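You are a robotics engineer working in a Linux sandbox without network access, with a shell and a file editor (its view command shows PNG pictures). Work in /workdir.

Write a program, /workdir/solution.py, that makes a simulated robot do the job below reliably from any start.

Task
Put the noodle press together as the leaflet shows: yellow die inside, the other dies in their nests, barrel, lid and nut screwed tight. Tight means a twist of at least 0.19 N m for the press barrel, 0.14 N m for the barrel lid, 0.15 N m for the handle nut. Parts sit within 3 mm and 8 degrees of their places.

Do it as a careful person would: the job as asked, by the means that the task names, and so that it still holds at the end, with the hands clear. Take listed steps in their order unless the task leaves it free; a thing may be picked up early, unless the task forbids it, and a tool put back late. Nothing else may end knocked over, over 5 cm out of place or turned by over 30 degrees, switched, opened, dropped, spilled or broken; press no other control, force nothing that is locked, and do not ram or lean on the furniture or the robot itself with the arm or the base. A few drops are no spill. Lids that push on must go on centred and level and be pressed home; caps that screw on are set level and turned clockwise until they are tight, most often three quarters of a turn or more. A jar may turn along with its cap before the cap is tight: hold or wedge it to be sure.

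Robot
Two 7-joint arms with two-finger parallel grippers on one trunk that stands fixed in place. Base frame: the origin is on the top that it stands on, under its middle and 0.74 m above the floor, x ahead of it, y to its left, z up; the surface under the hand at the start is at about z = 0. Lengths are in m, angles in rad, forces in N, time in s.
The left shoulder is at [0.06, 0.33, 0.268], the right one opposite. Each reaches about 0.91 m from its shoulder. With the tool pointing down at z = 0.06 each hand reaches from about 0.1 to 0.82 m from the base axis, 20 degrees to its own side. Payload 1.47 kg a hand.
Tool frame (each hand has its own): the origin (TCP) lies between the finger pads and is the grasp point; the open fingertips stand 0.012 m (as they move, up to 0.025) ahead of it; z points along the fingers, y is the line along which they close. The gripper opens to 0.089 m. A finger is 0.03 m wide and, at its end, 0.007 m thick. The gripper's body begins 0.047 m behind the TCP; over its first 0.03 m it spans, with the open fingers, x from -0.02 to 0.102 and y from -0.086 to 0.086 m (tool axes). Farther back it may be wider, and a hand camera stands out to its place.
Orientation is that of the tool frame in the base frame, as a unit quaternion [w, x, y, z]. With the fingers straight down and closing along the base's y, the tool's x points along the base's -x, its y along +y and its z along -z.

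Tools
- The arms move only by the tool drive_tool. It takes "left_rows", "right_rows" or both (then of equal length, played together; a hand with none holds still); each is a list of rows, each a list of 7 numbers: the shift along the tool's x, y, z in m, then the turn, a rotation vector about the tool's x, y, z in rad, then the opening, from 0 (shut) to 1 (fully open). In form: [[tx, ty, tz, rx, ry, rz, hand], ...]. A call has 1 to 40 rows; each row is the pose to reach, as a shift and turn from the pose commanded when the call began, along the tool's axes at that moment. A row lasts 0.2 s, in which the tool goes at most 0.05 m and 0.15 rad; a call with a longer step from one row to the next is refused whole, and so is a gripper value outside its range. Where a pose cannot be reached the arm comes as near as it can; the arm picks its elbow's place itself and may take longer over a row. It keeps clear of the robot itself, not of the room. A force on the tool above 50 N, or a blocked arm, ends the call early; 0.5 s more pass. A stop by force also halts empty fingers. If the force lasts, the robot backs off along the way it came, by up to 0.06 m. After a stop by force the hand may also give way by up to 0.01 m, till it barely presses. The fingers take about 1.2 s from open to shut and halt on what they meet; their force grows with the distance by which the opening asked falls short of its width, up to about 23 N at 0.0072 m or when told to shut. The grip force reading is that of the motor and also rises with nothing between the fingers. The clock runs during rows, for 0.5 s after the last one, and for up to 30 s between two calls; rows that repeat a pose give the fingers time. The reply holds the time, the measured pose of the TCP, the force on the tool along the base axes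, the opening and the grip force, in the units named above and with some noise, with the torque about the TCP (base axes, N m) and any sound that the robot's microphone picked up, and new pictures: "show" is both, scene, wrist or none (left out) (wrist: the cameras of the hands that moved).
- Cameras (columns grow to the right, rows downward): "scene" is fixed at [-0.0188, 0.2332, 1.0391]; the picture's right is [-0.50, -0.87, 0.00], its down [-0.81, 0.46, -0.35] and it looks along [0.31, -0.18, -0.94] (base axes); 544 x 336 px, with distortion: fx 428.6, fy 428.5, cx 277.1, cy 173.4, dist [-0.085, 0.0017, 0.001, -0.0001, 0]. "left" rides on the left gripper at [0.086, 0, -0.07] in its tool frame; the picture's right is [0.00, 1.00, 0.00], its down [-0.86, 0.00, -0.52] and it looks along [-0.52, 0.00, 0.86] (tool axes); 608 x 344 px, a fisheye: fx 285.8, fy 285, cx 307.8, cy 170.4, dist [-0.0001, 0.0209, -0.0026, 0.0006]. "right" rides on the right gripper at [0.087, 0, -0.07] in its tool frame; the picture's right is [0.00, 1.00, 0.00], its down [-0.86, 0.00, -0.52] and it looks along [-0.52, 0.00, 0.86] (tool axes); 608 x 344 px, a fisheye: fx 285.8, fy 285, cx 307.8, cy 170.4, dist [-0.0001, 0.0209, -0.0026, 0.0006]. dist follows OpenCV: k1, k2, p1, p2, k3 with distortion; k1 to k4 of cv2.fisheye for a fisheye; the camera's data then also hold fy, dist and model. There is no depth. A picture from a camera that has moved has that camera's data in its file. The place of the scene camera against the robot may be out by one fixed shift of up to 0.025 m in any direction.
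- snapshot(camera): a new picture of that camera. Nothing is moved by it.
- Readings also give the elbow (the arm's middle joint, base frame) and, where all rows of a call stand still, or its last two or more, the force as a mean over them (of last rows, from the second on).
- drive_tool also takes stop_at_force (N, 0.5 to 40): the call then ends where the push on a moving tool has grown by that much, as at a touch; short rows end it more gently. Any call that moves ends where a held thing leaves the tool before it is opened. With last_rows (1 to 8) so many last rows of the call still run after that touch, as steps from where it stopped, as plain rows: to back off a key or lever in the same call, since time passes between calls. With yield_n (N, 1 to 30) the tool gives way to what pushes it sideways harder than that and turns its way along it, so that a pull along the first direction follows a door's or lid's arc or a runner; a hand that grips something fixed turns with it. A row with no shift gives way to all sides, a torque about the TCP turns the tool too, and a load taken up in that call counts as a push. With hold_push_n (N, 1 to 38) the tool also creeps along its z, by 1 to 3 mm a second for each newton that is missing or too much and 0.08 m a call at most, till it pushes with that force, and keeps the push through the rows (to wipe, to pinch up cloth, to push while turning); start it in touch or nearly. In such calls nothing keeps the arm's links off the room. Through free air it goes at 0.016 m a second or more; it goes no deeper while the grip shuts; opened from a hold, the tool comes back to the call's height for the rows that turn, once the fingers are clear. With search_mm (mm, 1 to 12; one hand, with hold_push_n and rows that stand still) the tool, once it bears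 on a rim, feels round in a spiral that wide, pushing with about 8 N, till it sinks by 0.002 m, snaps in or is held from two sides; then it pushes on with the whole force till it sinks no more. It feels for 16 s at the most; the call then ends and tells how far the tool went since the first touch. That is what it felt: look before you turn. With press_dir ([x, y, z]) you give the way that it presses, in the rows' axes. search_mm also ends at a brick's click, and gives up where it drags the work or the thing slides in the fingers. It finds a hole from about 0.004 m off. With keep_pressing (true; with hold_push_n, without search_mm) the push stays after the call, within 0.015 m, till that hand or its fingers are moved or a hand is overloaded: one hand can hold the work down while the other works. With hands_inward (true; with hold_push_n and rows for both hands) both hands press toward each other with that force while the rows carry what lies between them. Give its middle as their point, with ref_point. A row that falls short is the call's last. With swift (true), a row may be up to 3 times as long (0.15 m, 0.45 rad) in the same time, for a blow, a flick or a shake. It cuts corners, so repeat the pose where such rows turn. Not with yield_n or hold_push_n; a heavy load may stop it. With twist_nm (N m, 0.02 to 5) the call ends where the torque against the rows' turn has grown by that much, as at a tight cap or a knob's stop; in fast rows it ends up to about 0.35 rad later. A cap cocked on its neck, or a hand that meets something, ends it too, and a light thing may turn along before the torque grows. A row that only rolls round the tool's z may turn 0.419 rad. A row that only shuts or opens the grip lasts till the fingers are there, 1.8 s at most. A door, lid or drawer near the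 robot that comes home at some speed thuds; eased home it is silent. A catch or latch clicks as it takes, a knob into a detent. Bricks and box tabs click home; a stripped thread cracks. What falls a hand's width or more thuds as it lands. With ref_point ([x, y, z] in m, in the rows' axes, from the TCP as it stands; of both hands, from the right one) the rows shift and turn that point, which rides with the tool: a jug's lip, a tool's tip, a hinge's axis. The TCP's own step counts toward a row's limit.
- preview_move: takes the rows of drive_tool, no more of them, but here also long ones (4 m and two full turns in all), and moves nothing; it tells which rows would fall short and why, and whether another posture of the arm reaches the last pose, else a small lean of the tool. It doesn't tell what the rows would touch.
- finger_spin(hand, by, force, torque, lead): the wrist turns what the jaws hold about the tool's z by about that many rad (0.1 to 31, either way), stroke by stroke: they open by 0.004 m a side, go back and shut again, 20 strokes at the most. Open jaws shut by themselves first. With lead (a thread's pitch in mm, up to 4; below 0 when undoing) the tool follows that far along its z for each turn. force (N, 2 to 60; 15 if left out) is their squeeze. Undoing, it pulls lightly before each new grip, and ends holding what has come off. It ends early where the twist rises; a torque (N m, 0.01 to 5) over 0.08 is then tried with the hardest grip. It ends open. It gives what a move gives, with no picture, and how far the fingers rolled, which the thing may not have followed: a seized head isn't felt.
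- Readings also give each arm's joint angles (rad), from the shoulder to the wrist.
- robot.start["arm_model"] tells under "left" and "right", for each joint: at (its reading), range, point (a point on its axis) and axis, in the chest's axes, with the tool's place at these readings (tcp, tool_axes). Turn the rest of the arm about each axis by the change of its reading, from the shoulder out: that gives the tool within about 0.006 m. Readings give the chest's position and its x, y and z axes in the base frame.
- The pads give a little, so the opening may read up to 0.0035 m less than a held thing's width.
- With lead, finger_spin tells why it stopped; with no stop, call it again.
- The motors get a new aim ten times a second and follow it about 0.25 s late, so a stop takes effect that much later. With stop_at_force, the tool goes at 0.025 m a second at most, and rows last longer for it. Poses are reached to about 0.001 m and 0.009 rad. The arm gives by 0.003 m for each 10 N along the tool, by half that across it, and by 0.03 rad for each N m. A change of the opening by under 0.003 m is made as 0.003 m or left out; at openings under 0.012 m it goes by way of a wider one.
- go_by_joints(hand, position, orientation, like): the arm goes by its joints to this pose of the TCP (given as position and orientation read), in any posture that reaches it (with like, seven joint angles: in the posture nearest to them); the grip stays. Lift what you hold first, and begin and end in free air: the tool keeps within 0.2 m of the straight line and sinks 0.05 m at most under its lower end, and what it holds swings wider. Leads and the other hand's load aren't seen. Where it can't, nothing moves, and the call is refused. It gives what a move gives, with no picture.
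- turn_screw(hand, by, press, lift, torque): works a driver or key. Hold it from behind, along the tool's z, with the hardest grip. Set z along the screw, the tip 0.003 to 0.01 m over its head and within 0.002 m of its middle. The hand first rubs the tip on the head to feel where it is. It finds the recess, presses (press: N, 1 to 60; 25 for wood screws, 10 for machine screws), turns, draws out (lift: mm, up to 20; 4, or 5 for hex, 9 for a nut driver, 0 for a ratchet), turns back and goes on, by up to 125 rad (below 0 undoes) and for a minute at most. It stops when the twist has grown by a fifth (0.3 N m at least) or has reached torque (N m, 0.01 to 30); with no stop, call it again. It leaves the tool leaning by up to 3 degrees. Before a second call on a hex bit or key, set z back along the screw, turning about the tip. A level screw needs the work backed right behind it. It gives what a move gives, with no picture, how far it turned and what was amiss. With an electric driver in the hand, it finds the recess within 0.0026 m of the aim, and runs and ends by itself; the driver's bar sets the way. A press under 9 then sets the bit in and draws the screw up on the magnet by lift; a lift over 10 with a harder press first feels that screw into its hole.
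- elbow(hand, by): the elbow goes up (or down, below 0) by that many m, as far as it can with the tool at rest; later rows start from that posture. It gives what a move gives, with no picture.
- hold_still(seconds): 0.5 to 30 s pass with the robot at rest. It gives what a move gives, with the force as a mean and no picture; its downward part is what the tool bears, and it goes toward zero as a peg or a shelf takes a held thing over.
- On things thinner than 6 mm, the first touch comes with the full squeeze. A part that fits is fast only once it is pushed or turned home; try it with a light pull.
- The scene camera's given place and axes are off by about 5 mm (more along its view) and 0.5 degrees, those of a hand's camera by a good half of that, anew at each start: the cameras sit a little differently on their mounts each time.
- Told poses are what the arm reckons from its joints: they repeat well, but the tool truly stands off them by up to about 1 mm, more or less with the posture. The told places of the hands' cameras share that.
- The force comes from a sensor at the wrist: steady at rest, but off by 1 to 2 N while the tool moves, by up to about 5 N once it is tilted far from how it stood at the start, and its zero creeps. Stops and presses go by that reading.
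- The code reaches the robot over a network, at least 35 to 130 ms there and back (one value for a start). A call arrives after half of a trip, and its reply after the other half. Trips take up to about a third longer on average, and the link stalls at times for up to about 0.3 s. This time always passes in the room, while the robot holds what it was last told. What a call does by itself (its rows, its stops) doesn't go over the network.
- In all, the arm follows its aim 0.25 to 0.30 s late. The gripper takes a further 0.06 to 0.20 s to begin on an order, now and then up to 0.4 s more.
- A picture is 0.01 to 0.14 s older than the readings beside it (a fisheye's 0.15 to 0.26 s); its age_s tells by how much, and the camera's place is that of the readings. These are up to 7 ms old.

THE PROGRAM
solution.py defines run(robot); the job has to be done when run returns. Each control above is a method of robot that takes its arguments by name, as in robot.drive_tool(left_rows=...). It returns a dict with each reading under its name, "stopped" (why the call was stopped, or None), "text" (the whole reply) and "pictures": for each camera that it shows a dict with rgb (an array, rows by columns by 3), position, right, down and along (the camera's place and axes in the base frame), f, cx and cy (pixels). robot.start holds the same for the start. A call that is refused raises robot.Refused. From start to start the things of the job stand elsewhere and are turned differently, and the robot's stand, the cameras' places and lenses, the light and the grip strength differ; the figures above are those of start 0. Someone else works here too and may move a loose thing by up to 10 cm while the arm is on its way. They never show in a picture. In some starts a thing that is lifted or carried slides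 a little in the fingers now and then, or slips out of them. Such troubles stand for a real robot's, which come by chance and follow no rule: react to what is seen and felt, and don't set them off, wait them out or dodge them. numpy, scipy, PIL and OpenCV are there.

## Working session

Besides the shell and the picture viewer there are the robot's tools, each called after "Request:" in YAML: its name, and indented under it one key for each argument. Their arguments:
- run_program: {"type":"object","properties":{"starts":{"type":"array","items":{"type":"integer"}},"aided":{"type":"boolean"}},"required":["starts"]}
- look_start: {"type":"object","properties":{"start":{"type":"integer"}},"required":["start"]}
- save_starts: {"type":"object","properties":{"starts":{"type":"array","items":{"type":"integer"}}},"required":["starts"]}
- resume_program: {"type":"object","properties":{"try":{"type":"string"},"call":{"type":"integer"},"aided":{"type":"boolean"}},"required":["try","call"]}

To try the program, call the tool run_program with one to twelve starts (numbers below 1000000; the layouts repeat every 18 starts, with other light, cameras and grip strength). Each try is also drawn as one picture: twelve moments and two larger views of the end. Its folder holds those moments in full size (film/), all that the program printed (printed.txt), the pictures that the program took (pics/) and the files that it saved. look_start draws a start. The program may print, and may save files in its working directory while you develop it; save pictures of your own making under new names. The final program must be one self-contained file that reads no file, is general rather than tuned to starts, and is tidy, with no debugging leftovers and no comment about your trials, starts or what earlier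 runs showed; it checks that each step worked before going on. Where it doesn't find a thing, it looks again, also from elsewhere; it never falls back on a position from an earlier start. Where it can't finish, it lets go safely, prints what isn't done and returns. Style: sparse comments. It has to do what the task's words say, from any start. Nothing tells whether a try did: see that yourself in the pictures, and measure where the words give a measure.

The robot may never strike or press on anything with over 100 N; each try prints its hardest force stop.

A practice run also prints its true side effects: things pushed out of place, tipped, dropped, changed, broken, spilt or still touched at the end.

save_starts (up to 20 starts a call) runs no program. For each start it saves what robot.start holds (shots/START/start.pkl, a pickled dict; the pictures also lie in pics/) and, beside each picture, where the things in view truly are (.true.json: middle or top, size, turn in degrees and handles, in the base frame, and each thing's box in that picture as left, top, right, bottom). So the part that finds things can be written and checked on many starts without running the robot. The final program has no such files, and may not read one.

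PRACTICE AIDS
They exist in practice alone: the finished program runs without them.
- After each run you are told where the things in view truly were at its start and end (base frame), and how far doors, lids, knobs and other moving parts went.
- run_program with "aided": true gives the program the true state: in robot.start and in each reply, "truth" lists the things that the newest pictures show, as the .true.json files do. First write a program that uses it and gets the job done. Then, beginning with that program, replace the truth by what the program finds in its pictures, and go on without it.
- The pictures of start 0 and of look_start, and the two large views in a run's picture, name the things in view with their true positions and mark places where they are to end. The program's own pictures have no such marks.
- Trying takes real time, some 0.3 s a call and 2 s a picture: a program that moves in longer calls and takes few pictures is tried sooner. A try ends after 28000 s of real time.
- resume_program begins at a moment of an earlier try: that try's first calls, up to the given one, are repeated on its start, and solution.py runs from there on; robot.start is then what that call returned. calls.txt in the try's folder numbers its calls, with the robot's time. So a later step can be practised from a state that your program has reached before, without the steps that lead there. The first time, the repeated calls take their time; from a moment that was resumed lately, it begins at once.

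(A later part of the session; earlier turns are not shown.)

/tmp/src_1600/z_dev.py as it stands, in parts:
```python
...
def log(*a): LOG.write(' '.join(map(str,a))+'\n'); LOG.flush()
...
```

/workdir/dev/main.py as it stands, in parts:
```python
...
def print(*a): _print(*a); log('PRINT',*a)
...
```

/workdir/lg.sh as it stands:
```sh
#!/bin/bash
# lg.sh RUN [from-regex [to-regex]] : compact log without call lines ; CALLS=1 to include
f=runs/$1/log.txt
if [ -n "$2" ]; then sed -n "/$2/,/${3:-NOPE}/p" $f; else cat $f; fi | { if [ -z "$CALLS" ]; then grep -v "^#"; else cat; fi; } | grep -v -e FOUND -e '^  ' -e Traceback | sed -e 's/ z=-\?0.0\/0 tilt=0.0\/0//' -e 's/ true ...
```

```bash
cd /workdir && grep -h "like=" runs/0[34]*/log.txt | sed -E 's/ F=.*dq=/ dq=/; s/ t=[0-9.]*//; s/, /,/g' | cut -c1-170; echo; python - <<'EOF'
import re,glob
n=0
for f in glob.glob('/workdir/runs/0[34]*/log.txt'):
    n+=sum('go_by' in l for l in open(f))
print(n)
EOF
CALLS=1 W=175 ./lg.sh 048_start130 '^GRIP handle' '^PUT handle' | head -32 | sed -E 's/ t=[0-9.]*//; s/ g=[0-9.]*//'
```

```text
#81 go_by r p=[0.4171,-0.0335,0.4563] dq=0.332 like=[0.69,0.06,0.0,1.3,-0.0,1.78,-1.59] got=[0.38,0.06,0.33,1.31,-0.02,1.78,-1.57]   
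#385 go_by l p=[0.4716,0.0622,0.2846] dq=0.309 like=[0.59,0.04,-0.01,1.83,-0.0,1.27,-0.86] got=[0.29,0.04,0.3,1.83,-0.02,1.27,-0.85]   
#478 go_by l p=[0.4575,0.0254,0.3103] dq=0.223 like=[0.66,0.07,-0.0,1.72,0.0,1.35,-0.0] got=[0.44,0.08,0.22,1.72,-0.02,1.35,0.01]   
#502 go_by l p=[0.115,-0.1272,0.2281] dq=0.262 like=[1.45,-0.03,0.0,2.07,-0.0,1.1,1.12] got=[1.19,-0.03,0.26,2.07,0.01,1.1,1.12]   
#503 go_by l p=[0.1158,-0.1269,0.1784] dq=0.270 like=[1.45,0.02,0.0,2.16,-0.0,0.96,1.12] got=[1.18,0.03,0.27,2.16,-0.01,0.96,1.13]   
#88 go_by l p=[-0.172,0.7485,0.375] dq=0.423 like=[-2.09,0.02,0.01,1.6,-0.01,1.52,-0.27] got=[-1.67,0.02,-0.41,1.6,0.0,1.53,-0.28]   
#89 go_by l p=[-0.3467,0.5198,0.3803] dq=0.251 like=[-2.71,-0.08,-0.0,1.7,-0.0,1.53,0.0] got=[-2.45,-0.09,-0.23,1.7,-0.02,1.53,0.02]   
#93 go_by r p=[0.5193,-0.457,0.3957] dq=0.215 like=[-0.73,0.04,0.49,1.51,-0.05,1.61,1.69] got=[-0.94,0.05,0.71,1.51,-0.06,1.61,1.69]   
#126 go_by l p=[0.5218,0.1868,0.2443] dq=0.286 like=[0.31,0.04,-0.01,1.95,-0.0,1.15,1.3] got=[0.03,0.04,0.28,1.95,-0.02,1.15,1.31]   
#233 go_by r p=[-0.1957,-0.697,0.329] dq=0.332 like=[-1.92,-0.02,-0.21,1.75,-0.09,1.51,0.4] got=[-2.25,-0.02,0.12,1.75,-0.09,1.52,0.39]   
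#35 go_by r p=[0.3003,0.1613,0.33] dq=0.302 like=[1.0,-0.01,0.06,1.87,0.2,0.98,-0.57] got=[0.69,-0.01,0.36,1.87,0.2,0.99,-0.58]   
#55 go_by r p=[0.4953,-0.1483,0.2969] dq=0.249 like=[0.39,-0.02,0.0,1.87,-0.0,1.29,-0.14] got=[0.64,-0.03,-0.24,1.87,-0.01,1.29,-0.14]   
#197 go_by r p=[0.4924,-0.1674,0.2462] dq=0.239 like=[0.34,-0.04,0.02,2.03,-0.0,1.15,1.06] got=[0.57,-0.03,-0.21,2.02,-0.01,1.15,1.07]   
#272 go_by r p=[0.4903,-0.1714,0.4275] dq=0.294 like=[0.36,-0.01,0.0,1.47,0.0,1.68,0.88] got=[0.06,-0.01,0.29,1.48,0.0,1.67,0.88]   
#418 go_by r p=[0.3948,-0.6568,0.342] dq=0.223 like=[-0.73,-0.04,-0.04,1.76,-0.01,1.42,-0.43] got=[-0.96,-0.04,0.18,1.76,0.0,1.42,-0.44]   
#419 go_by r p=[0.5328,-0.4291,0.3038] dq=0.455 like=[-0.18,0.01,-0.03,1.81,-0.0,1.32,-0.87] got=[-0.63,0.01,0.43,1.81,-0.01,1.32,-0.86]   
#448 go_by r p=[0.4218,-0.6488,0.3008] dq=0.355 like=[-0.99,0.02,0.29,1.81,-0.04,1.32,-0.84] got=[-0.64,0.02,-0.07,1.81,-0.02,1.32,-0.85]   
#496 go_by l p=[0.5258,0.3067,0.344] dq=0.212 like=[-0.27,-0.04,0.2,1.76,0.24,1.44,0.73] got=[-0.06,-0.04,-0.01,1.76,0.23,1.44,0.74]   
#534 go_by l p=[0.5244,0.3076,0.3443] dq=0.217 like=[-0.27,-0.04,0.19,1.76,0.24,1.44,0.73] got=[-0.05,-0.04,-0.02,1.77,0.24,1.44,0.74]   
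#21 go_by r p=[0.5323,-0.0614,0.3577] dq=0.262 like=[0.43,0.03,0.05,1.71,0.11,1.17,-0.36] got=[0.17,0.03,0.31,1.71,0.1,1.17,-0.36]   
#122 go_by r p=[0.1404,-0.7845,0.3416] dq=0.220 like=[-1.38,-0.06,-0.02,1.79,-0.0,1.42,-0.32] got=[-1.6,-0.06,0.2,1.78,0.01,1.42,-0.33]   
#124 go_by r p=[0.5219,-0.4178,0.2638] dq=0.358 like=[-0.17,-0.02,-0.01,1.96,-0.0,1.2,-0.98] got=[-0.53,-0.02,0.34,1.96,0.01,1.2,-0.99]   
#125 go_by r p=[0.4873,-0.1383,0.2251] dq=0.615 like=[0.43,0.0,-0.0,2.05,-0.0,1.09,-1.31] got=[-0.19,-0.0,0.61,2.05,0.0,1.09,-1.31]   
#227 go_by l p=[-0.2512,0.6679,0.3545] dq=0.229 like=[-2.2,-0.06,-0.1,1.75,-0.01,1.45,0.2] got=[-2.43,-0.06,0.11,1.75,0.0,1.46,0.19]   
#229 go_by l p=[0.3426,0.7105,0.303] dq=0.350 like=[-0.87,-0.02,-0.06,1.84,-0.0,1.31,0.6] got=[-1.22,-0.02,0.29,1.85,0.0,1.31,0.6]   
#230 go_by l p=[0.5245,0.4459,0.278] dq=0.615 like=[-0.2,0.01,-0.04,1.89,-0.0,1.24,0.8] got=[-0.82,0.0,0.57,1.89,-0.0,1.24,0.8]   
#337 go_by l p=[0.2694,-0.1081,0.282] dq=0.360 like=[1.13,0.03,0.0,1.86,0.0,1.26,1.19] got=[0.77,0.03,0.36,1.86,-0.01,1.26,1.2]   
#450 go_by l p=[0.2703,-0.1067,0.2828] dq=0.369 like=[1.12,0.02,0.0,1.86,0.0,1.26,1.18] got=[0.76,0.02,0.37,1.86,-0.01,1.26,1.18]   
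#54 go_by r p=[0.3301,0.0545,0.2503] dq=0.203 like=[0.96,-0.01,-0.0,1.99,-0.0,1.16,-1.01] got=[0.76,-0.01,0.2,1.99,0.0,1.16,-1.01]   
#146 go_by l p=[0.3374,0.2462,0.1972] dq=0.210 like=[0.32,-0.02,0.01,2.16,-0.04,1.64,-0.05] got=[0.11,-0.02,0.22,2.16,-0.04,1.64,-0.06]   
#153 go_by l p=[0.375,0.4273,0.2244] dq=0.269 like=[-0.45,-0.03,0.17,2.07,-0.03,1.62,-0.05] got=[-0.18,-0.03,-0.09,2.07,-0.04,1.62,-0.04]   
#184 go_by l p=[0.1901,0.7799,0.2777] dq=0.233 like=[-1.24,-0.03,-0.05,1.94,-0.0,1.24,0.86] got=[-1.47,-0.03,0.18,1.94,-0.0,1.24,0.86]   
#185 go_by l p=[0.4466,0.5894,0.2277] dq=0.500 like=[-0.56,-0.01,-0.03,2.06,-0.0,1.09,1.28] got=[-1.06,-0.01,0.47,2.06,0.0,1.1,1.28]   
#186 go_by l p=[0.5144,0.2778,0.1775] dq=0.412 like=[0.12,0.02,-0.0,2.18,0.0,0.95,1.71] got=[-0.29,0.02,0.41,2.17,-0.01,0.95,1.72]   
#249 go_by r p=[0.3884,-0.6123,0.3109] dq=0.297 like=[-0.77,0.02,0.02,1.75,0.08,1.58,0.12] got=[-0.48,0.02,-0.28,1.75,0.09,1.58,0.12]   
#311 go_by l p=[0.1106,-0.1528,0.2695] dq=0.434 like=[1.47,0.03,-0.0,1.89,0.0,1.23,2.14] got=[1.04,0.04,0.43,1.88,-0.02,1.23,2.15]   
#417 go_by l p=[0.5438,0.351,0.4174] dq=0.266 like=[-0.2,-0.05,0.11,1.6,0.08,1.47,-0.39] got=[0.07,-0.06,-0.14,1.6,0.06,1.47,-0.37]   
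#108 go_by l p=[0.5241,0.411,0.3254] dq=0.267 like=[-0.19,-0.03,0.02,1.8,-0.01,1.37,-0.04] got=[0.08,-0.03,-0.25,1.79,-0.02,1.38,-0.04]   
#136 go_by r p=[0.3684,-0.0136,0.1852] dq=0.216 like=[0.79,-0.04,0.01,2.22,0.0,0.97,-0.44] got=[0.57,-0.04,0.22,2.22,0.02,0.97,-0.45]   
#384 go_by r p=[0.1732,0.0318,0.2369] dq=0.344 like=[1.25,0.01,0.0,1.97,0.03,1.54,0.07] got=[0.91,0.01,0.35,1.97,0.02,1.54,0.07]   
#442 go_by l p=[0.4998,0.5198,0.3408] dq=0.282 like=[-0.38,0.0,-0.02,1.72,-0.01,1.42,0.93] got=[-0.66,0.0,0.26,1.72,-0.02,1.42,0.93]   
#502 go_by l p=[0.5348,0.2622,0.3389] dq=0.233 like=[0.02,0.01,0.15,1.71,-0.04,1.43,0.94] got=[0.25,0.01,-0.09,1.72,-0.04,1.42,0.94]   
#25 go_by r p=[0.5254,-0.0814,0.3364] dq=0.311 like=[0.4,-0.04,0.03,1.86,0.16,1.07,-0.47] got=[0.09,-0.05,0.33,1.86,0.18,1.07,-0.49]   
#26 go_by r p=[0.2943,0.1579,0.3297] dq=0.213 like=[1.0,-0.03,0.06,1.89,0.2,0.98,-0.57] got=[0.79,-0.04,0.27,1.89,0.2,0.98,-0.57]   
#56 go_by l p=[0.5439,0.3985,0.3336] dq=0.232 like=[-0.12,0.04,-0.02,1.7,-0.01,1.41,-0.84] got=[-0.35,0.04,0.22,1.7,-0.02,1.41,-0.83]   
#142 go_by r p=[0.3546,0.0327,0.1882] dq=0.299 like=[0.89,0.03,0.0,2.12,-0.0,0.99,0.63] got=[0.59,0.04,0.3,2.12,-0.02,0.99,0.64]   
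#149 go_by r p=[0.3687,-0.0251,0.1963] dq=1.527 like=[0.38,-0.57,0.0,2.66,-0.0,1.05,2.49] got=[0.52,-0.09,0.26,2.24,0.02,0.99,0.96]  stopped (right hand): the held thing 
#158 go_by l p=[0.37,-0.0242,0.2707] dq=0.299 like=[0.85,-0.02,0.0,1.94,0.0,1.22,-2.29] got=[0.56,-0.02,0.3,1.94,0.01,1.22,-2.29]   
#160 go_by l p=[0.3688,-0.0248,0.2699] dq=0.331 like=[0.86,-0.02,-0.0,1.94,0.0,1.22,-0.19] got=[0.52,-0.02,0.32,1.94,0.01,1.22,-0.2]   
#217 go_by l p=[0.5231,0.3851,0.368] dq=0.255 like=[-0.11,-0.03,-0.01,1.68,0.0,1.5,1.07] got=[0.14,-0.03,-0.25,1.68,-0.01,1.5,1.08]   
#261 go_by r p=[0.4525,-0.6219,0.3187] dq=0.369 like=[-0.64,0.03,0.0,1.74,-0.0,1.37,0.8] got=[-0.28,0.04,-0.37,1.74,0.01,1.37,0.79]   
#262 go_by r p=[0.1741,-0.7928,0.3397] dq=0.706 like=[-1.33,-0.01,0.0,1.73,-0.0,1.42,0.53] got=[-0.62,-0.01,-0.7,1.73,-0.0,1.42,0.53]   
#275 go_by r p=[-0.112,-0.7739,0.3683] dq=0.226 like=[-1.89,-0.06,-0.07,1.72,0.03,1.42,-0.12] got=[-2.11,-0.05,0.15,1.71,0.04,1.42,-0.13]   
#276 go_by r p=[0.246,-0.7953,0.3574] dq=0.438 like=[-1.19,-0.02,-0.03,1.73,0.08,1.32,-0.25] got=[-1.63,-0.02,0.4,1.73,0.08,1.32,-0.26]   
#277 go_by r p=[0.5327,-0.5542,0.3475] dq=0.673 like=[-0.5,0.01,0.01,1.74,0.12,1.22,-0.39] got=[-1.17,0.01,0.68,1.74,0.11,1.22,-0.38]   
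#278 go_by r p=[0.5809,-0.1676,0.3386] dq=0.229 like=[0.2,0.04,0.04,1.76,0.17,1.12,-0.52] got=[-0.02,0.04,0.27,1.76,0.16,1.12,-0.52]   
#314 go_by r p=[0.3172,-0.6708,0.4737] dq=0.294 like=[-0.92,-0.05,-0.0,1.38,-0.0,1.81,-0.6] got=[-0.63,-0.05,-0.28,1.38,-0.01,1.82,-0.58]   
#379 go_by l p=[0.5246,0.3847,0.3426] dq=0.229 like=[-0.23,-0.02,0.15,1.74,-0.08,1.44,0.13] got=[-0.0,-0.03,-0.07,1.74,-0.09,1.44,0.14]   
#382 go_by r p=[-0.0158,-0.8112,0.3471] dq=0.211 like=[-1.66,0.03,-0.06,1.66,-0.01,1.45,0.25] got=[-1.87,0.03,0.15,1.66,-0.01,1.44,0.25]   
#455 go_by l p=[0.5233,0.3787,0.3712] dq=0.233 like=[-0.22,-0.02,0.16,1.66,-0.08,1.52,0.13] got=[0.01,-0.02,-0.07,1.66,-0.08,1.52,0.14]   
#590 go_by l p=[0.5239,0.3787,0.3719] dq=0.218 like=[-0.23,-0.02,0.16,1.66,-0.08,1.52,0.13] got=[-0.01,-0.02,-0.05,1.65,-0.09,1.53,0.13]   
#209 go_by r p=[0.0103,-0.7924,0.3448] dq=0.202 like=[-1.71,-0.07,-0.0,1.79,0.08,1.39,0.31] got=[-1.92,-0.07,0.19,1.79,0.09,1.39,0.3]   
#212 go_by r p=[0.5308,-0.1831,0.2435] dq=0.253 like=[0.07,-0.03,0.12,2.08,0.33,0.98,1.23] got=[-0.18,-0.04,0.37,2.08,0.34,0.98,1.22]   
#213 go_by r p=[0.3494,0.0698,0.2102] dq=0.511 like=[0.67,-0.02,0.17,2.18,0.41,0.84,1.53] got=[0.16,-0.02,0.68,2.18,0.43,0.84,1.52]   
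#214 go_by r p=[0.0609,0.1591,0.1783] dq=0.771 like=[1.26,-0.01,0.21,2.28,0.49,0.7,1.84] got=[0.49,-0.01,0.98,2.28,0.5,0.7,1.84]   
#227 go_by r p=[0.4337,-0.167,0.2467] dq=0.307 like=[0.46,0.02,-0.02,1.93,-0.04,1.48,-0.1] got=[0.15,0.02,0.29,1.93,-0.05,1.48,-0.1]   
#235 go_by r p=[0.4343,-0.1688,0.2472] dq=0.248 like=[0.39,0.02,0.05,1.94,-0.05,1.48,-0.09] got=[0.63,0.02,-0.2,1.93,-0.04,1.48,-0.1]   
#366 go_by r p=[-0.0706,-0.7813,0.3705] dq=0.300 like=[-1.67,0.04,-0.2,1.57,0.02,1.59,0.5] got=[-1.96,0.04,0.1,1.57,0.0,1.6,0.51]   
#488 go_by r p=[-0.0725,-0.7817,0.3704] dq=0.297 like=[-1.68,0.04,-0.19,1.57,0.02,1.59,0.5] got=[-1.97,0.04,0.11,1.57,0.01,1.59,0.51]   
#613 go_by r p=[-0.0729,-0.7825,0.3711] dq=0.286 like=[-1.63,0.04,-0.23,1.57,0.02,1.59,0.5] got=[-1.91,0.04,0.05,1.57,0.0,1.59,0.5]   
#674 go_by r p=[0.528,-0.2981,0.2645] dq=0.303 like=[0.05,-0.02,0.02,1.96,0.0,1.2,-0.98] got=[-0.25,-0.03,0.32,1.96,0.0,1.2,-0.98]   
#675 go_by r p=[0.4009,-0.0096,0.2263] dq=0.630 like=[0.75,-0.0,0.01,2.05,0.0,1.09,-1.3] got=[0.12,-0.0,0.64,2.05,0.0,1.09,-1.31]   
#741 go_by r p=[0.5294,-0.1533,0.3282] dq=0.261 like=[0.54,-0.01,-0.07,1.81,-0.27,1.27,1.31] got=[0.28,-0.01,0.19,1.81,-0.27,1.26,1.31]   
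#772 go_by r p=[-0.0683,-0.7838,0.3703] dq=0.302 like=[-1.68,0.05,-0.19,1.57,0.02,1.6,0.5] got=[-1.96,0.05,0.12,1.56,0.01,1.59,0.52]   
#829 go_by l p=[0.0355,0.1188,0.53] dq=0.376 like=[1.26,-0.85,0.28,1.84,-0.02,1.86,0.7] got=[1.64,-0.78,0.17,1.83,-0.18,1.89,0.93]   
#875 go_by r p=[-0.0693,-0.7828,0.3711] dq=0.296 like=[-1.65,0.05,-0.21,1.57,0.02,1.6,0.5] got=[-1.94,0.04,0.08,1.57,0.0,1.59,0.51]   
#989 go_by r p=[-0.0684,-0.7836,0.3705] dq=0.299 like=[-1.66,0.05,-0.2,1.57,0.02,1.59,0.5] got=[-1.94,0.04,0.09,1.57,0.0,1.59,0.51]   
#1088 go_by r p=[-0.0701,-0.7834,0.3706] dq=0.298 like=[-1.67,0.05,-0.19,1.57,0.02,1.6,0.5] got=[-1.96,0.05,0.1,1.56,0.0,1.6,0.51]   
#1223 go_by r p=[-0.0722,-0.7819,0.3702] dq=0.294 like=[-1.66,0.05,-0.2,1.57,0.02,1.6,0.5] got=[-1.95,0.04,0.09,1.57,0.0,1.59,0.51]   
#1344 go_by r p=[-0.0725,-0.7828,0.3691] dq=0.293 like=[-1.66,0.05,-0.21,1.57,0.02,1.59,0.5] got=[-1.95,0.05,0.09,1.57,0.01,1.59,0.51]   
#1491 go_by r p=[-0.0715,-0.7819,0.3705] dq=0.296 like=[-1.67,0.05,-0.19,1.57,0.02,1.59,0.5] got=[-1.96,0.04,0.1,1.57,0.01,1.6,0.5]   
#1497 go_by r p=[0.497,-0.3702,0.3591] dq=0.214 like=[0.09,-0.05,-0.32,1.72,0.25,1.59,0.54] got=[0.31,-0.05,-0.53,1.72,0.23,1.58,0.55]   
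#58 go_by l p=[0.3528,-0.0016,0.18] dq=0.252 like=[0.85,-0.03,0.0,2.22,0.0,0.95,-1.89] got=[0.6,-0.04,0.25,2.22,0.01,0.95,-1.9]   
#86 go_by l p=[0.5234,0.3011,0.2222] dq=0.272 like=[0.02,-0.01,0.04,2.08,0.0,1.07,-0.68] got=[0.3,-0.01,-0.23,2.08,0.0,1.08,-0.68]   
#288 go_by l p=[0.3544,-0.0401,0.2269] dq=0.281 like=[0.9,0.02,0.0,2.03,0.0,1.1,0.15] got=[0.62,0.02,0.28,2.03,-0.0,1.1,0.15]   
#372 go_by l p=[0.3537,-0.0398,0.282] dq=0.339 like=[0.9,-0.02,0.0,1.9,0.0,1.26,0.15] got=[0.56,-0.02,0.34,1.91,0.0,1.26,0.15]   
#473 go_by l p=[0.358,-0.0408,0.2833] dq=0.310 like=[0.9,-0.01,0.0,1.89,0.0,1.26,0.16] got=[0.58,-0.01,0.31,1.89,0.0,1.26,0.16]   
#22 go_by r p=[0.5455,-0.4072,0.4249] dq=0.237 like=[-0.24,-0.04,0.05,1.56,0.08,1.47,-0.18] got=[-0.48,-0.04,0.27,1.56,0.09,1.48,-0.19]   
#87 go_by l p=[0.5483,0.2994,0.3143] dq=0.284 like=[0.06,0.03,0.0,1.76,-0.0,1.35,-0.58] got=[0.34,0.04,-0.28,1.75,0.01,1.36,-0.59]   
#88 go_by l p=[0.476,0.5628,0.3372] dq=0.548 like=[-0.51,-0.01,0.0,1.74,-0.0,1.41,-0.39] got=[0.04,-0.01,-0.54,1.74,-0.0,1.41,-0.38]   
#92 go_by r p=[0.3335,-0.7068,0.2967] dq=0.295 like=[-0.9,-0.05,-0.04,1.89,-0.01,1.29,-0.04] got=[-1.19,-0.04,0.25,1.89,0.0,1.3,-0.05]   
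#94 go_by r p=[0.4718,-0.1232,0.2144] dq=0.453 like=[0.48,-0.01,-0.01,2.09,-0.0,1.06,-0.09] got=[0.03,-0.02,0.44,2.1,0.0,1.06,-0.09]   
#95 go_by r p=[0.237,0.0863,0.1761] dq=0.775 like=[1.17,0.0,-0.0,2.2,-0.0,0.94,-0.11] got=[0.4,0.0,0.78,2.2,-0.0,0.94,-0.11]   
#132 go_by r p=[0.3574,0.04,0.1885] dq=0.273 like=[0.89,0.06,-0.0,2.09,0.0,0.99,-1.26] got=[0.62,0.06,0.27,2.09,-0.02,1.0,-1.25]   
#176 go_by l p=[-0.2673,0.6734,0.3506] dq=0.450 like=[-2.34,-0.01,0.0,1.7,-0.0,1.45,0.25] got=[-1.88,-0.01,-0.44,1.7,-0.01,1.45,0.26]   
#419 go_by l p=[0.2449,-0.0408,0.2895] dq=0.302 like=[1.25,-0.01,-0.03,1.86,-0.2,1.55,0.91] got=[0.95,-0.01,0.27,1.86,-0.19,1.55,0.91]   
#452 go_by r p=[0.511,-0.4623,0.3804] dq=0.473 like=[0.03,-0.0,-0.33,1.6,0.02,1.55,-0.38] got=[-0.44,-0.0,0.15,1.61,0.02,1.55,-0.38]   
#35 go_by r p=[0.3002,0.1616,0.3301] dq=0.304 like=[1.0,-0.01,0.06,1.87,0.2,0.98,-0.58] got=[0.69,-0.01,0.36,1.87,0.2,0.98,-0.58]   
#55 go_by r p=[0.4955,-0.1469,0.2974] dq=0.246 like=[0.38,-0.02,0.02,1.87,-0.01,1.3,-0.14] got=[0.62,-0.02,-0.22,1.86,-0.01,1.3,-0.13]   
#197 go_by r p=[0.4929,-0.17,0.2461] dq=0.241 like=[0.29,-0.03,0.07,2.03,-0.01,1.15,-1.29] got=[0.53,-0.04,-0.17,2.03,-0.02,1.15,-1.28]   
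#272 go_by r p=[0.3922,-0.6588,0.3424] dq=0.231 like=[-0.75,-0.04,-0.02,1.76,-0.0,1.42,-0.43] got=[-0.98,-0.04,0.2,1.76,0.01,1.42,-0.44]   
#273 go_by r p=[0.531,-0.4306,0.3044] dq=0.460 like=[-0.19,0.01,-0.01,1.81,-0.0,1.32,-0.87] got=[-0.65,0.01,0.44,1.82,-0.0,1.32,-0.87]   
#302 go_by r p=[0.4218,-0.6495,0.3009] dq=0.390 like=[-0.99,0.02,0.29,1.81,-0.04,1.32,-0.84] got=[-0.61,0.02,-0.1,1.81,-0.03,1.32,-0.84]   
#362 go_by r p=[0.1281,-0.7864,0.3609] dq=0.221 like=[-1.45,-0.05,0.03,1.72,0.0,1.48,-0.35] got=[-1.67,-0.05,0.24,1.71,0.01,1.48,-0.36]   
#363 go_by r p=[0.3773,-0.6797,0.3412] dq=0.448 like=[-0.86,-0.02,0.02,1.74,0.0,1.43,-0.7] got=[-1.3,-0.02,0.46,1.74,0.01,1.42,-0.7]   
#364 go_by r p=[0.5277,-0.4493,0.3224] dq=0.686 like=[-0.26,0.01,0.01,1.76,0.0,1.37,-1.04] got=[-0.94,0.02,0.7,1.76,-0.01,1.38,-1.03]   
#411 go_by r p=[0.5083,-0.135,0.2551] dq=0.206 like=[0.38,0.05,0.03,1.91,-0.0,1.19,-0.76] got=[0.58,0.05,-0.18,1.9,0.01,1.19,-0.77]   
#412 go_by r p=[0.5288,-0.3829,0.2276] dq=0.411 like=[-0.11,0.01,-0.0,2.03,0.0,1.1,-0.58] got=[0.3,0.01,-0.41,2.03,0.01,1.1,-0.58]   
#421 go_by r p=[0.5075,-0.1364,0.2809] dq=0.257 like=[0.4,0.03,0.0,1.85,0.0,1.26,-0.37] got=[0.15,0.03,0.26,1.85,-0.01,1.26,-0.37]   
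#74 go_by l p=[0.1144,-0.1353,0.3757] dq=0.326 like=[1.45,-0.02,0.0,1.64,-0.0,1.52,-2.09] got=[1.13,-0.02,0.32,1.64,0.01,1.52,-2.09]   
#175 go_by r p=[0.18,0.1106,0.1774] dq=0.416 like=[1.31,0.01,-0.0,2.18,0.0,0.95,2.09] got=[0.89,0.02,0.42,2.17,-0.01,0.96,2.1]   
< truncated lines 112-600 >
....48]   
#440 go_by l p=[0.5141,0.244,0.1879] dq=0.224 like=[0.19,0.02,0.0,2.13,0.0,0.99,1.49] got=[-0.04,0.02,0.22,2.13,0.0,0.99,1.49]   
#495 go_by l p=[0.517,0.3858,0.3653] dq=0.269 like=[-0.13,-0.05,0.01,1.7,-0.0,1.49,0.55] got=[0.14,-0.05,-0.25,1.71,-0.02,1.49,0.56]   
#533 go_by l p=[0.5241,0.3885,0.3276] dq=0.254 like=[-0.13,-0.04,0.01,1.8,-0.0,1.38,0.75] got=[0.13,-0.04,-0.24,1.8,-0.01,1.38,0.75]   
#566 go_by r p=[0.1761,-0.8013,0.3389] dq=0.379 like=[-1.34,0.02,0.01,1.7,-0.01,1.42,0.28] got=[-0.97,0.02,-0.36,1.7,0.0,1.42,0.27]   
#591 go_by r p=[0.1793,-0.7912,0.345] dq=0.243 like=[-1.27,-0.01,-0.04,1.71,-0.0,1.44,-0.48] got=[-1.52,-0.0,0.2,1.71,-0.0,1.44,-0.48]   
#638 go_by r p=[0.1798,-0.7867,0.3686] dq=0.457 like=[-1.33,-0.01,0.01,1.65,-0.0,1.51,-0.37] got=[-0.87,-0.01,-0.44,1.65,-0.0,1.51,-0.37]   
#651 go_by l p=[0.221,-0.1412,0.2704] dq=0.235 like=[1.24,0.07,0.0,1.83,0.0,1.24,-1.9] got=[1.02,0.07,0.24,1.84,-0.02,1.23,-1.88]   
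#653 go_by l p=[0.2214,-0.1417,0.2703] dq=0.217 like=[1.24,0.07,-0.0,1.83,0.0,1.24,-0.33] got=[1.03,0.08,0.22,1.83,-0.02,1.24,-0.32]   
#678 go_by l p=[0.4471,0.0428,0.2832] dq=0.227 like=[0.64,0.01,0.0,1.87,0.0,1.26,0.65] got=[0.86,0.01,-0.22,1.87,0.0,1.26,0.65]   
#692 go_by r p=[0.1822,-0.7876,0.3576] dq=0.255 like=[-1.3,-0.02,-0.01,1.69,-0.0,1.47,-0.18] got=[-1.56,-0.02,0.24,1.69,0.0,1.47,-0.18]   
#722 go_by r p=[0.4441,-0.6183,0.348] dq=0.290 like=[-0.76,0.01,0.14,1.68,-0.03,1.45,-0.23] got=[-0.48,0.01,-0.15,1.68,-0.02,1.45,-0.23]   
#775 go_by r p=[-0.0215,-0.8035,0.3503] dq=0.420 like=[-1.78,0.01,0.04,1.68,-0.01,1.45,-0.37] got=[-1.36,0.01,-0.38,1.68,-0.0,1.45,-0.37]   
#125 go_by r p=[0.4085,-0.1501,0.2423] dq=0.271 like=[0.51,-0.05,0.03,2.02,-0.11,1.43,-0.26] got=[0.78,-0.05,-0.24,2.03,-0.12,1.43,-0.25]   
#185 go_by r p=[0.4809,-0.5771,0.2757] dq=0.377 like=[-0.69,-0.02,0.07,1.95,0.24,1.15,0.85] got=[-1.07,-0.02,0.44,1.95,0.24,1.16,0.85]   
#186 go_by r p=[0.5465,-0.243,0.2429] dq=0.604 like=[-0.05,0.0,0.11,2.04,0.32,1.03,1.13] got=[-0.65,0.0,0.72,2.04,0.32,1.03,1.14]   
#202 go_by r p=[0.3925,-0.1109,0.2451] dq=0.261 like=[0.51,-0.01,0.07,1.97,0.0,1.47,0.03] got=[0.78,-0.01,-0.19,1.97,0.0,1.47,0.03]   
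#324 go_by r p=[0.0146,-0.7778,0.3795] dq=0.231 like=[-1.65,-0.08,-0.02,1.7,-0.0,1.53,0.0] got=[-1.42,-0.08,-0.24,1.69,-0.02,1.53,0.02]   
#394 go_by l p=[0.4695,0.0989,0.3276] dq=0.311 like=[1.17,-0.04,-0.64,1.79,-0.02,1.38,-0.38] got=[0.86,-0.03,-0.34,1.79,-0.01,1.38,-0.39]   
#407 go_by r p=[0.1682,-0.7839,0.3333] dq=0.259 like=[-1.34,0.04,-0.0,1.67,-0.01,1.53,-0.02] got=[-1.58,0.04,0.26,1.67,-0.02,1.52,-0.01]   
#58 go_by l p=[0.3536,-0.0036,0.1801] dq=0.255 like=[0.85,-0.03,0.0,2.21,0.0,0.95,-1.89] got=[0.6,-0.03,0.26,2.22,0.0,0.95,-1.9]   
#208 go_by l p=[0.4932,0.1802,0.2447] dq=0.243 like=[0.3,-0.05,0.04,2.05,-0.01,1.14,-1.09] got=[0.54,-0.05,-0.2,2.05,-0.02,1.14,-1.08]   
#268 go_by l p=[0.3547,-0.0408,0.2263] dq=0.304 like=[0.9,0.02,0.0,2.02,-0.0,1.1,0.15] got=[0.6,0.02,0.3,2.03,-0.0,1.1,0.16]   
#353 go_by l p=[0.3564,-0.0404,0.2821] dq=0.353 like=[0.9,-0.01,0.0,1.9,0.0,1.26,0.15] got=[0.55,-0.02,0.35,1.9,0.0,1.25,0.15]   
#459 go_by l p=[0.3578,-0.0403,0.2829] dq=0.310 like=[0.9,-0.01,0.0,1.89,0.0,1.26,0.17] got=[0.59,-0.01,0.3,1.9,0.0,1.26,0.16]   
#54 go_by r p=[0.5269,-0.4183,0.3611] dq=0.269 like=[-0.2,-0.01,0.02,1.67,-0.01,1.48,-0.1] got=[0.07,-0.0,-0.25,1.67,-0.01,1.48,-0.1]   
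#118 go_by l p=[0.47,0.515,0.1757] dq=0.251 like=[-0.42,-0.01,-0.0,2.21,-0.0,0.94,-0.09] got=[-0.17,-0.0,-0.25,2.2,0.0,0.95,-0.09]   
#291 go_by l p=[0.4639,0.538,0.1885] dq=0.210 like=[-0.47,-0.0,-0.0,2.17,-0.0,0.98,2.42] got=[-0.26,-0.0,-0.21,2.16,-0.0,0.98,2.43]   
#530 go_by l p=[0.3592,-0.0099,0.2287] dq=0.209 like=[0.85,-0.05,0.0,2.1,0.0,1.1,-1.93] got=[0.64,-0.06,0.2,2.1,0.02,1.09,-1.94]   
#531 go_by l p=[0.3595,-0.0103,0.1791] dq=0.211 like=[0.85,0.0,0.0,2.19,-0.0,0.95,-1.93] got=[0.64,0.0,0.21,2.19,0.0,0.95,-1.93]   
#87 go_by r p=[0.4987,-0.3173,0.369] dq=0.208 like=[-0.07,0.02,0.03,1.6,0.11,1.69,-1.63] got=[-0.27,0.01,0.24,1.6,0.1,1.69,-1.63]   
#104 go_by r p=[0.1781,-0.3848,0.3797] dq=0.456 like=[-0.51,-1.48,-0.1,2.54,0.09,1.73,-0.45] got=[-0.97,-1.45,-0.04,2.52,0.28,1.81,-0.82]   
#148 go_by l p=[0.4666,0.5699,0.4017] dq=0.353 like=[-0.53,0.01,0.0,1.52,-0.0,1.6,1.33] got=[-0.19,0.02,-0.35,1.52,0.01,1.61,1.32]   
#152 go_by r p=[0.3339,-0.7056,0.2971] dq=0.245 like=[-0.88,-0.05,-0.06,1.9,-0.0,1.29,-0.04] got=[-1.12,-0.05,0.18,1.9,0.01,1.29,-0.06]   
#154 go_by r p=[0.4725,-0.1232,0.2155] dq=0.422 like=[0.49,-0.01,-0.02,2.1,-0.0,1.06,-0.09] got=[0.06,-0.01,0.4,2.09,0.01,1.07,-0.1]   
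#155 go_by r p=[0.2363,0.0857,0.175] dq=0.740 like=[1.17,0.0,-0.0,2.2,0.0,0.94,-0.12] got=[0.43,0.0,0.74,2.2,-0.0,0.94,-0.12]   
#223 go_by r p=[0.358,0.0392,0.1876] dq=0.269 like=[0.89,0.06,0.0,2.09,0.0,0.99,-1.65] got=[0.63,0.06,0.27,2.09,-0.02,0.99,-1.64]   
#253 go_by l p=[0.4672,0.1103,0.1957] dq=0.217 like=[0.49,0.01,0.0,2.13,0.0,1.0,-0.08] got=[0.28,0.01,0.22,2.12,-0.0,1.0,-0.07]   
#268 go_by l p=[-0.2687,0.6728,0.3509] dq=0.484 like=[-2.34,-0.01,0.01,1.7,-0.0,1.45,-0.12] got=[-1.86,-0.01,-0.48,1.7,-0.0,1.45,-0.12]   
#331 go_by l p=[-0.2634,0.6738,0.357] dq=0.210 like=[-2.22,-0.01,-0.1,1.69,-0.01,1.47,0.25] got=[-2.43,-0.02,0.1,1.69,-0.0,1.47,0.25]   
#404 go_by r p=[0.1998,0.0822,0.2317] dq=0.296 like=[0.98,0.01,0.2,2.0,0.13,1.29,-0.65] got=[0.68,0.01,0.5,2.0,0.13,1.29,-0.65]   
#468 go_by r p=[0.0207,-0.7783,0.3798] dq=0.223 like=[-1.66,-0.08,0.0,1.7,-0.0,1.53,0.0] got=[-1.44,-0.08,-0.21,1.69,-0.01,1.53,0.01]   
#24 go_by r p=[0.5689,-0.4006,0.3443] dq=0.231 like=[-0.19,-0.05,0.0,1.82,0.13,1.16,-0.37] got=[-0.42,-0.06,0.23,1.83,0.14,1.16,-0.38]   
#26 go_by r p=[0.2967,0.158,0.3298] dq=0.328 like=[1.0,-0.03,0.06,1.89,0.19,0.98,-0.57] got=[0.67,-0.03,0.38,1.88,0.2,0.98,-0.57]   
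#55 go_by l p=[0.5405,0.3987,0.3318] dq=0.227 like=[-0.12,0.02,-0.01,1.72,-0.01,1.4,-0.83] got=[-0.35,0.02,0.21,1.72,-0.01,1.4,-0.83]   
#115 go_by l p=[0.5023,0.2678,0.4354] dq=0.202 like=[0.14,-0.04,0.0,1.49,-0.0,1.69,-1.39] got=[0.34,-0.04,-0.19,1.49,-0.01,1.69,-1.38]   
#214 go_by l p=[0.3376,0.7304,0.348] dq=0.366 like=[-0.98,0.03,0.01,1.66,-0.0,1.45,-0.09] got=[-0.62,0.03,-0.35,1.66,0.01,1.44,-0.1]   
#246 go_by r p=[0.3996,0.0008,0.192] dq=0.243 like=[0.77,0.05,0.0,2.09,0.0,1.0,-1.98] got=[0.53,0.05,0.24,2.09,-0.01,1.0,-1.97]   
#273 go_by l p=[0.3704,0.0003,0.2202] dq=0.277 like=[0.82,-0.04,0.0,2.11,-0.0,1.07,-1.93] got=[0.54,-0.05,0.27,2.12,0.01,1.07,-1.95]   
#318 go_by l p=[0.5271,0.3833,0.345] dq=0.243 like=[-0.21,-0.03,0.13,1.74,-0.07,1.44,0.32] got=[0.03,-0.02,-0.11,1.73,-0.07,1.44,0.33]   
#393 go_by l p=[0.5214,0.3829,0.371] dq=0.214 like=[-0.22,-0.03,0.16,1.66,-0.08,1.52,0.13] got=[-0.01,-0.03,-0.06,1.66,-0.08,1.52,0.13]   
#525 go_by l p=[0.5238,0.379,0.3706] dq=0.217 like=[-0.23,-0.02,0.16,1.66,-0.08,1.52,0.14] got=[-0.01,-0.02,-0.05,1.66,-0.08,1.52,0.13]   
#143 go_by l p=[-0.1342,0.7621,0.3411] dq=0.243 like=[-1.93,-0.02,-0.07,1.73,-0.01,1.43,-0.12] got=[-2.17,-0.02,0.18,1.73,0.0,1.43,-0.13]   
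#226 go_by r p=[-0.1955,-0.6975,0.3292] dq=0.331 like=[-1.92,-0.01,-0.21,1.75,-0.09,1.52,0.4] got=[-2.25,-0.01,0.12,1.75,-0.09,1.52,0.39]   
#504 go_by r p=[0.4758,-0.4827,0.1769] dq=0.263 like=[-0.35,-0.03,0.0,2.23,-0.0,0.95,0.21] got=[-0.62,-0.03,0.26,2.22,0.0,0.95,0.21]   
#35 go_by r p=[0.2998,0.1613,0.3304] dq=0.310 like=[0.99,-0.01,0.06,1.87,0.2,0.98,-0.57] got=[0.68,-0.01,0.38,1.87,0.2,0.99,-0.57]   
#55 go_by r p=[0.4953,-0.1505,0.2973] dq=0.247 like=[0.38,-0.03,0.02,1.87,-0.0,1.3,-0.14] got=[0.62,-0.03,-0.23,1.88,-0.0,1.29,-0.14]   
#218 go_by r p=[0.4944,-0.1689,0.2451] dq=0.243 like=[0.3,-0.03,0.06,2.03,-0.01,1.15,-1.19] got=[0.55,-0.03,-0.18,2.03,-0.02,1.15,-1.19]   
#307 go_by l p=[0.4313,0.0736,0.4521] dq=0.356 like=[1.28,-0.0,-0.67,1.39,-0.0,1.75,-0.82] got=[0.92,-0.0,-0.32,1.4,-0.0,1.75,-0.82]   
#339 go_by r p=[0.439,-0.3335,0.2764] dq=0.298 like=[-0.01,-0.04,0.03,1.91,-0.04,1.61,-0.05] got=[0.28,-0.04,-0.26,1.91,-0.04,1.61,-0.05]   
#443 go_by r p=[0.1278,-0.7869,0.3606] dq=0.223 like=[-1.47,-0.05,0.05,1.72,0.0,1.47,-0.35] got=[-1.7,-0.06,0.26,1.73,0.01,1.47,-0.36]   
#444 go_by r p=[0.3773,-0.6809,0.3419] dq=0.454 like=[-0.87,-0.02,0.04,1.74,0.0,1.42,-0.7] got=[-1.33,-0.03,0.48,1.74,0.01,1.42,-0.7]   
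#445 go_by r p=[0.5278,-0.4489,0.3221] dq=0.695 like=[-0.28,0.01,0.03,1.76,0.0,1.37,-1.04] got=[-0.97,0.01,0.72,1.77,-0.01,1.36,-1.04]   
#446 go_by r p=[0.5256,-0.1672,0.3022] dq=0.247 like=[0.32,0.05,0.01,1.77,0.0,1.32,-1.39] got=[0.08,0.05,0.26,1.77,-0.01,1.33,-1.38]   
#493 go_by r p=[0.5289,-0.3858,0.2278] dq=0.381 like=[-0.12,0.01,-0.0,2.03,0.0,1.1,-0.58] got=[0.26,0.01,-0.38,2.03,0.01,1.1,-0.59]   
#502 go_by r p=[0.5084,-0.1412,0.2798] dq=0.239 like=[0.42,0.03,-0.02,1.86,-0.0,1.26,-0.38] got=[0.18,0.03,0.22,1.86,-0.01,1.26,-0.37]   
#20 go_by r p=[0.5352,-0.0564,0.3581] dq=0.272 like=[0.43,0.05,0.05,1.68,0.1,1.17,-0.36] got=[0.17,0.05,0.32,1.68,0.09,1.18,-0.35]   
#85 go_by r p=[0.1718,-0.7863,0.371] dq=0.219 like=[-1.37,0.04,0.02,1.58,0.04,1.59,-0.62] got=[-1.58,0.04,0.24,1.57,0.03,1.59,-0.61]   
#103 go_by r p=[0.1936,-0.3803,0.4304] dq=3.332 like=[-0.63,-1.32,-0.04,2.36,0.18,1.76,-0.52] got=[-0.87,-0.81,-0.0,2.09,-2.86,-1.57,2.37]   
#229 go_by r p=[0.373,-0.6797,0.2835] dq=0.408 like=[-0.77,-0.03,-0.06,1.91,-0.0,1.26,0.36] got=[-1.18,-0.03,0.34,1.91,0.0,1.26,0.36]   
#230 go_by r p=[0.52,-0.4322,0.2517] dq=0.642 like=[-0.17,-0.01,-0.04,1.98,-0.0,1.17,0.48] got=[-0.82,-0.01,0.6,1.98,0.0,1.17,0.48]   
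#231 go_by r p=[0.4914,-0.1454,0.2193] dq=0.873 like=[0.42,0.01,-0.02,2.06,-0.0,1.08,0.6] got=[-0.44,0.02,0.85,2.05,-0.02,1.08,0.62]   
#232 go_by r p=[0.3011,0.0668,0.188] dq=0.364 like=[1.02,0.03,0.0,2.13,0.0,0.99,0.72] got=[0.66,0.03,0.36,2.13,-0.01,0.98,0.73]   
#334 go_by l p=[0.0331,0.7989,0.3296] dq=0.210 like=[-1.55,-0.04,-0.08,1.79,-0.01,1.38,0.01] got=[-1.76,-0.04,0.13,1.79,0.0,1.38,-0.0]   
#335 go_by l p=[0.3414,0.7142,0.3046] dq=0.453 like=[-0.88,-0.01,-0.06,1.84,-0.0,1.31,0.01] got=[-1.33,-0.02,0.39,1.84,0.0,1.31,-0.0]   
#336 go_by l p=[0.5252,0.4491,0.2785] dq=0.707 like=[-0.21,0.01,-0.04,1.89,-0.0,1.24,0.01] got=[-0.92,0.01,0.67,1.89,-0.01,1.25,0.01]   
#449 go_by l p=[0.2697,-0.1083,0.2821] dq=0.347 like=[1.13,0.03,0.0,1.85,0.0,1.26,0.01] got=[0.78,0.03,0.35,1.86,-0.01,1.26,0.02]   
#514 go_by r p=[0.5325,-0.059,0.3578] dq=0.264 like=[0.43,0.03,0.05,1.7,0.11,1.17,-0.36] got=[0.18,0.04,0.31,1.7,0.09,1.18,-0.35]   
#625 go_by r p=[0.1936,-0.3802,0.4302] dq=3.334 like=[-0.63,-1.32,-0.04,2.36,0.18,1.76,-0.52] got=[-0.87,-0.81,0.0,2.09,-2.86,-1.57,2.37]   
#652 go_by r p=[0.4817,-0.3793,0.4635] dq=0.280 like=[-0.21,-0.01,0.1,1.36,-0.0,1.86,-0.56] got=[-0.49,-0.02,0.37,1.36,0.0,1.86,-0.56]   
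#716 go_by r p=[0.5329,-0.0581,0.358] dq=0.279 like=[0.43,0.03,0.05,1.7,0.11,1.17,-0.36] got=[0.16,0.04,0.33,1.7,0.09,1.17,-0.35]   
#88 go_by l p=[0.3745,0.669,0.4113] dq=0.328 like=[-0.38,-0.01,-0.44,1.53,0.01,1.63,-0.07] got=[-0.06,-0.02,-0.76,1.53,0.0,1.63,-0.07]   
#93 go_by r p=[0.5123,-0.4416,0.2558] dq=0.364 like=[-0.21,-0.03,-0.03,1.99,-0.0,1.18,0.12] got=[-0.58,-0.03,0.33,2.0,0.02,1.18,0.11]   
#94 go_by r p=[0.4734,-0.1229,0.2152] dq=0.661 like=[0.48,-0.01,-0.01,2.09,-0.0,1.06,0.16] got=[-0.18,-0.01,0.64,2.09,0.0,1.06,0.16]   
#95 go_by r p=[0.2365,0.0877,0.1756] dq=0.969 like=[1.17,0.01,0.0,2.19,-0.0,0.94,0.2] got=[0.21,0.02,0.97,2.19,-0.02,0.95,0.22]   
#176 go_by l p=[-0.2665,0.6738,0.3506] dq=0.425 like=[-2.34,-0.01,0.01,1.7,-0.0,1.45,-0.23] got=[-1.92,-0.02,-0.41,1.71,-0.01,1.45,-0.22]   
#239 go_by l p=[-0.2653,0.6727,0.3577] dq=0.211 like=[-2.2,-0.02,-0.12,1.69,-0.01,1.47,0.26] got=[-2.41,-0.02,0.08,1.69,-0.01,1.46,0.26]   
#523 go_by l p=[0.5272,0.2199,0.3354] dq=0.222 like=[0.01,0.02,0.26,1.71,-0.08,1.43,0.27] got=[0.22,0.02,0.04,1.71,-0.07,1.43,0.26]   

21464
GRIP handle err=[0.0,-1.4] z=248.2/249 tilt=0.2/0 yaw=-50/130 s=0.48 ch [-0.7] free s=0.48 [-0.9,0.6,-0.5] slide [-0.0,1.0,-0.0]
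PRESS err=[-0.7,0.1] yaw=-19/-19 s=0.49 change [-0.9,0.1]
#749 drive r p=[0.268,-0.108,0.2487] F=[1.5,-0.2,-1.1] w=0.0241 q7=-1.471 Tz=0.01 {sf: 8}  
#750 drive r p=[0.2679,-0.108,0.23] F=[1.7,-0.4,-0.1] w=0.0241 q7=-1.471 Tz=0.01 {sf: 4} stopped in row 9 (right hand): FORCE
#751 drive r p=[0.268,-0.1077,0.23] F=[3.1,-0.8,1.9] w=0.0241 q7=0.031 Tz=0.0 {'hold_push_n': 3}  
#752 drive r p=[0.2676,-0.1079,0.2299] F=[1.6,-1.6,4.1] w=0.0241 q7=-1.47 Tz=0.0   
#753 drive r p=[0.2676,-0.108,0.23] F=[1.7,-0.7,0.5] w=0.0241 q7=-1.471 Tz=0.01 {sf: 4} stopped in row 3 (right hand): FORCE
#754 drive r p=[0.268,-0.1083,0.23] F=[2.9,-0.6,2.1] w=0.0241 q7=0.026 Tz=0.02 {'hold_push_n': 3}  
#755 drive r p=[0.2676,-0.108,0.23] F=[1.6,-0.9,2.4] w=0.0241 q7=-1.471 Tz=0.0   
#756 drive r p=[0.2677,-0.108,0.23] F=[1.5,-1.0,0.5] w=0.0241 q7=-1.473 Tz=0.01 {sf: 4} stopped in row 2 (right hand): FORCE
#757 drive r p=[0.2681,-0.1078,0.2299] F=[2.8,-1.8,3.9] w=0.0241 q7=0.031 Tz=0.02 {'hold_push_n': 3}  
#758 drive r p=[0.2677,-0.108,0.2295] F=[3.1,-1.5,1.7] w=0.0241 q7=-1.471 Tz=0.03   
#759 drive r p=[0.2686,-0.1072,0.2289] F=[2.5,-1.1,0.6] w=0.0241 q7=-1.473 Tz=0.02 {sf: 4} stopped in row 3 (right hand): FORCE
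PRINT the handle does not go in
--- again handle call 759 cpu 287
#760 drive r p=[0.2681,-0.1093,0.2818] F=[1.4,-0.3,-1.2] w=0.0241 q7=-1.477 Tz=0.01   
PUT handle 0.3 [0.37   0.0605 0.0337]
GRIP handle err=[0.8,0.8] z=248.9/249 tilt=0.4/0 yaw=26/-154 s=0.43 ch [-0.7] free s=0.44 [-0.1,-0.2,-0.4] slide [-1.0,1.0,0.0]
PRESS err=[-0.5,-0.3] yaw=-19/-19 s=0.47 change [0.1,-0.4]
#780 drive r p=[0.2683,-0.1105,0.2487] F=[1.6,0.0,-1.4] w=0.0241 q7=-2.51 Tz=0.01 {sf: 8}  
#781 drive r p=[0.2679,-0.1101,0.2409] F=[1.6,-0.1,-0.4] w=0.0241 q7=-2.508 Tz=0.01 {sf: 4} stopped in row 5 (right hand): FORCE
#782 drive r p=[0.269,-0.1097,0.2298] F=[1.5,-0.1,-0.1] w=0.0241 q7=-2.51 Tz=0.01 {'hold_push_n': 5,'search_mm': 3} stopped in row 2 (right hand): it sank and 
#783 drive r p=[0.2694,-0.1092,0.2295] F=[1.8,0.1,-1.3] w=0.0241 q7=-2.51 Tz=0.01 {sf: 4} stopped in row 3 (right hand): FORCE
#784 drive r p=[0.2688,-0.1095,0.2145] F=[2.2,-0.7,2.9] w=0.0241 q7=-1.031 Tz=0.03 {'hold_push_n': 3}  
#785 drive r p=[0.269,-0.1091,0.2144] F=[2.6,-0.1,2.6] w=0.0241 q7=-2.525 Tz=-0.02   
#786 drive r p=[0.2694,-0.1095,0.2144] F=[1.5,0.6,-0.1] w=0.0241 q7=-2.527 Tz=0.0 {sf: 4} stopped in row 2 (right hand): FORCE
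#787 drive r p=[0.269,-0.1098,0.2152] F=[2.4,0.9,-1.2] w=0.0241 q7=-2.527 Tz=0.0   
#788 drive r p=[0.2692,-0.1097,0.2152] F=[1.5,0.1,-1.2] w=0.0315 q7=-2.531 Tz=0.0   
#789 drive r p=[0.2678,-0.1095,0.2821] F=[1.6,0.1,-1.3] w=0.0315 q7=-2.532 Tz=0.0   
#790 drive r p=[0.2679,-0.1096,0.2818] F=[1.6,0.2,-1.3] w=0.0315 q7=-2.532 Tz=0.0 {'show': 'wrist'}  
PRESS err=[-0.4,-0.4] yaw=-19/-19 s=0.48 change [0.1,-0.1]
CHECK handle err=[-0.4,0.3] z=187.0/187 tilt=0.0/0 yaw=26/-154 s=0.31 off [-0.0,0.7]
```

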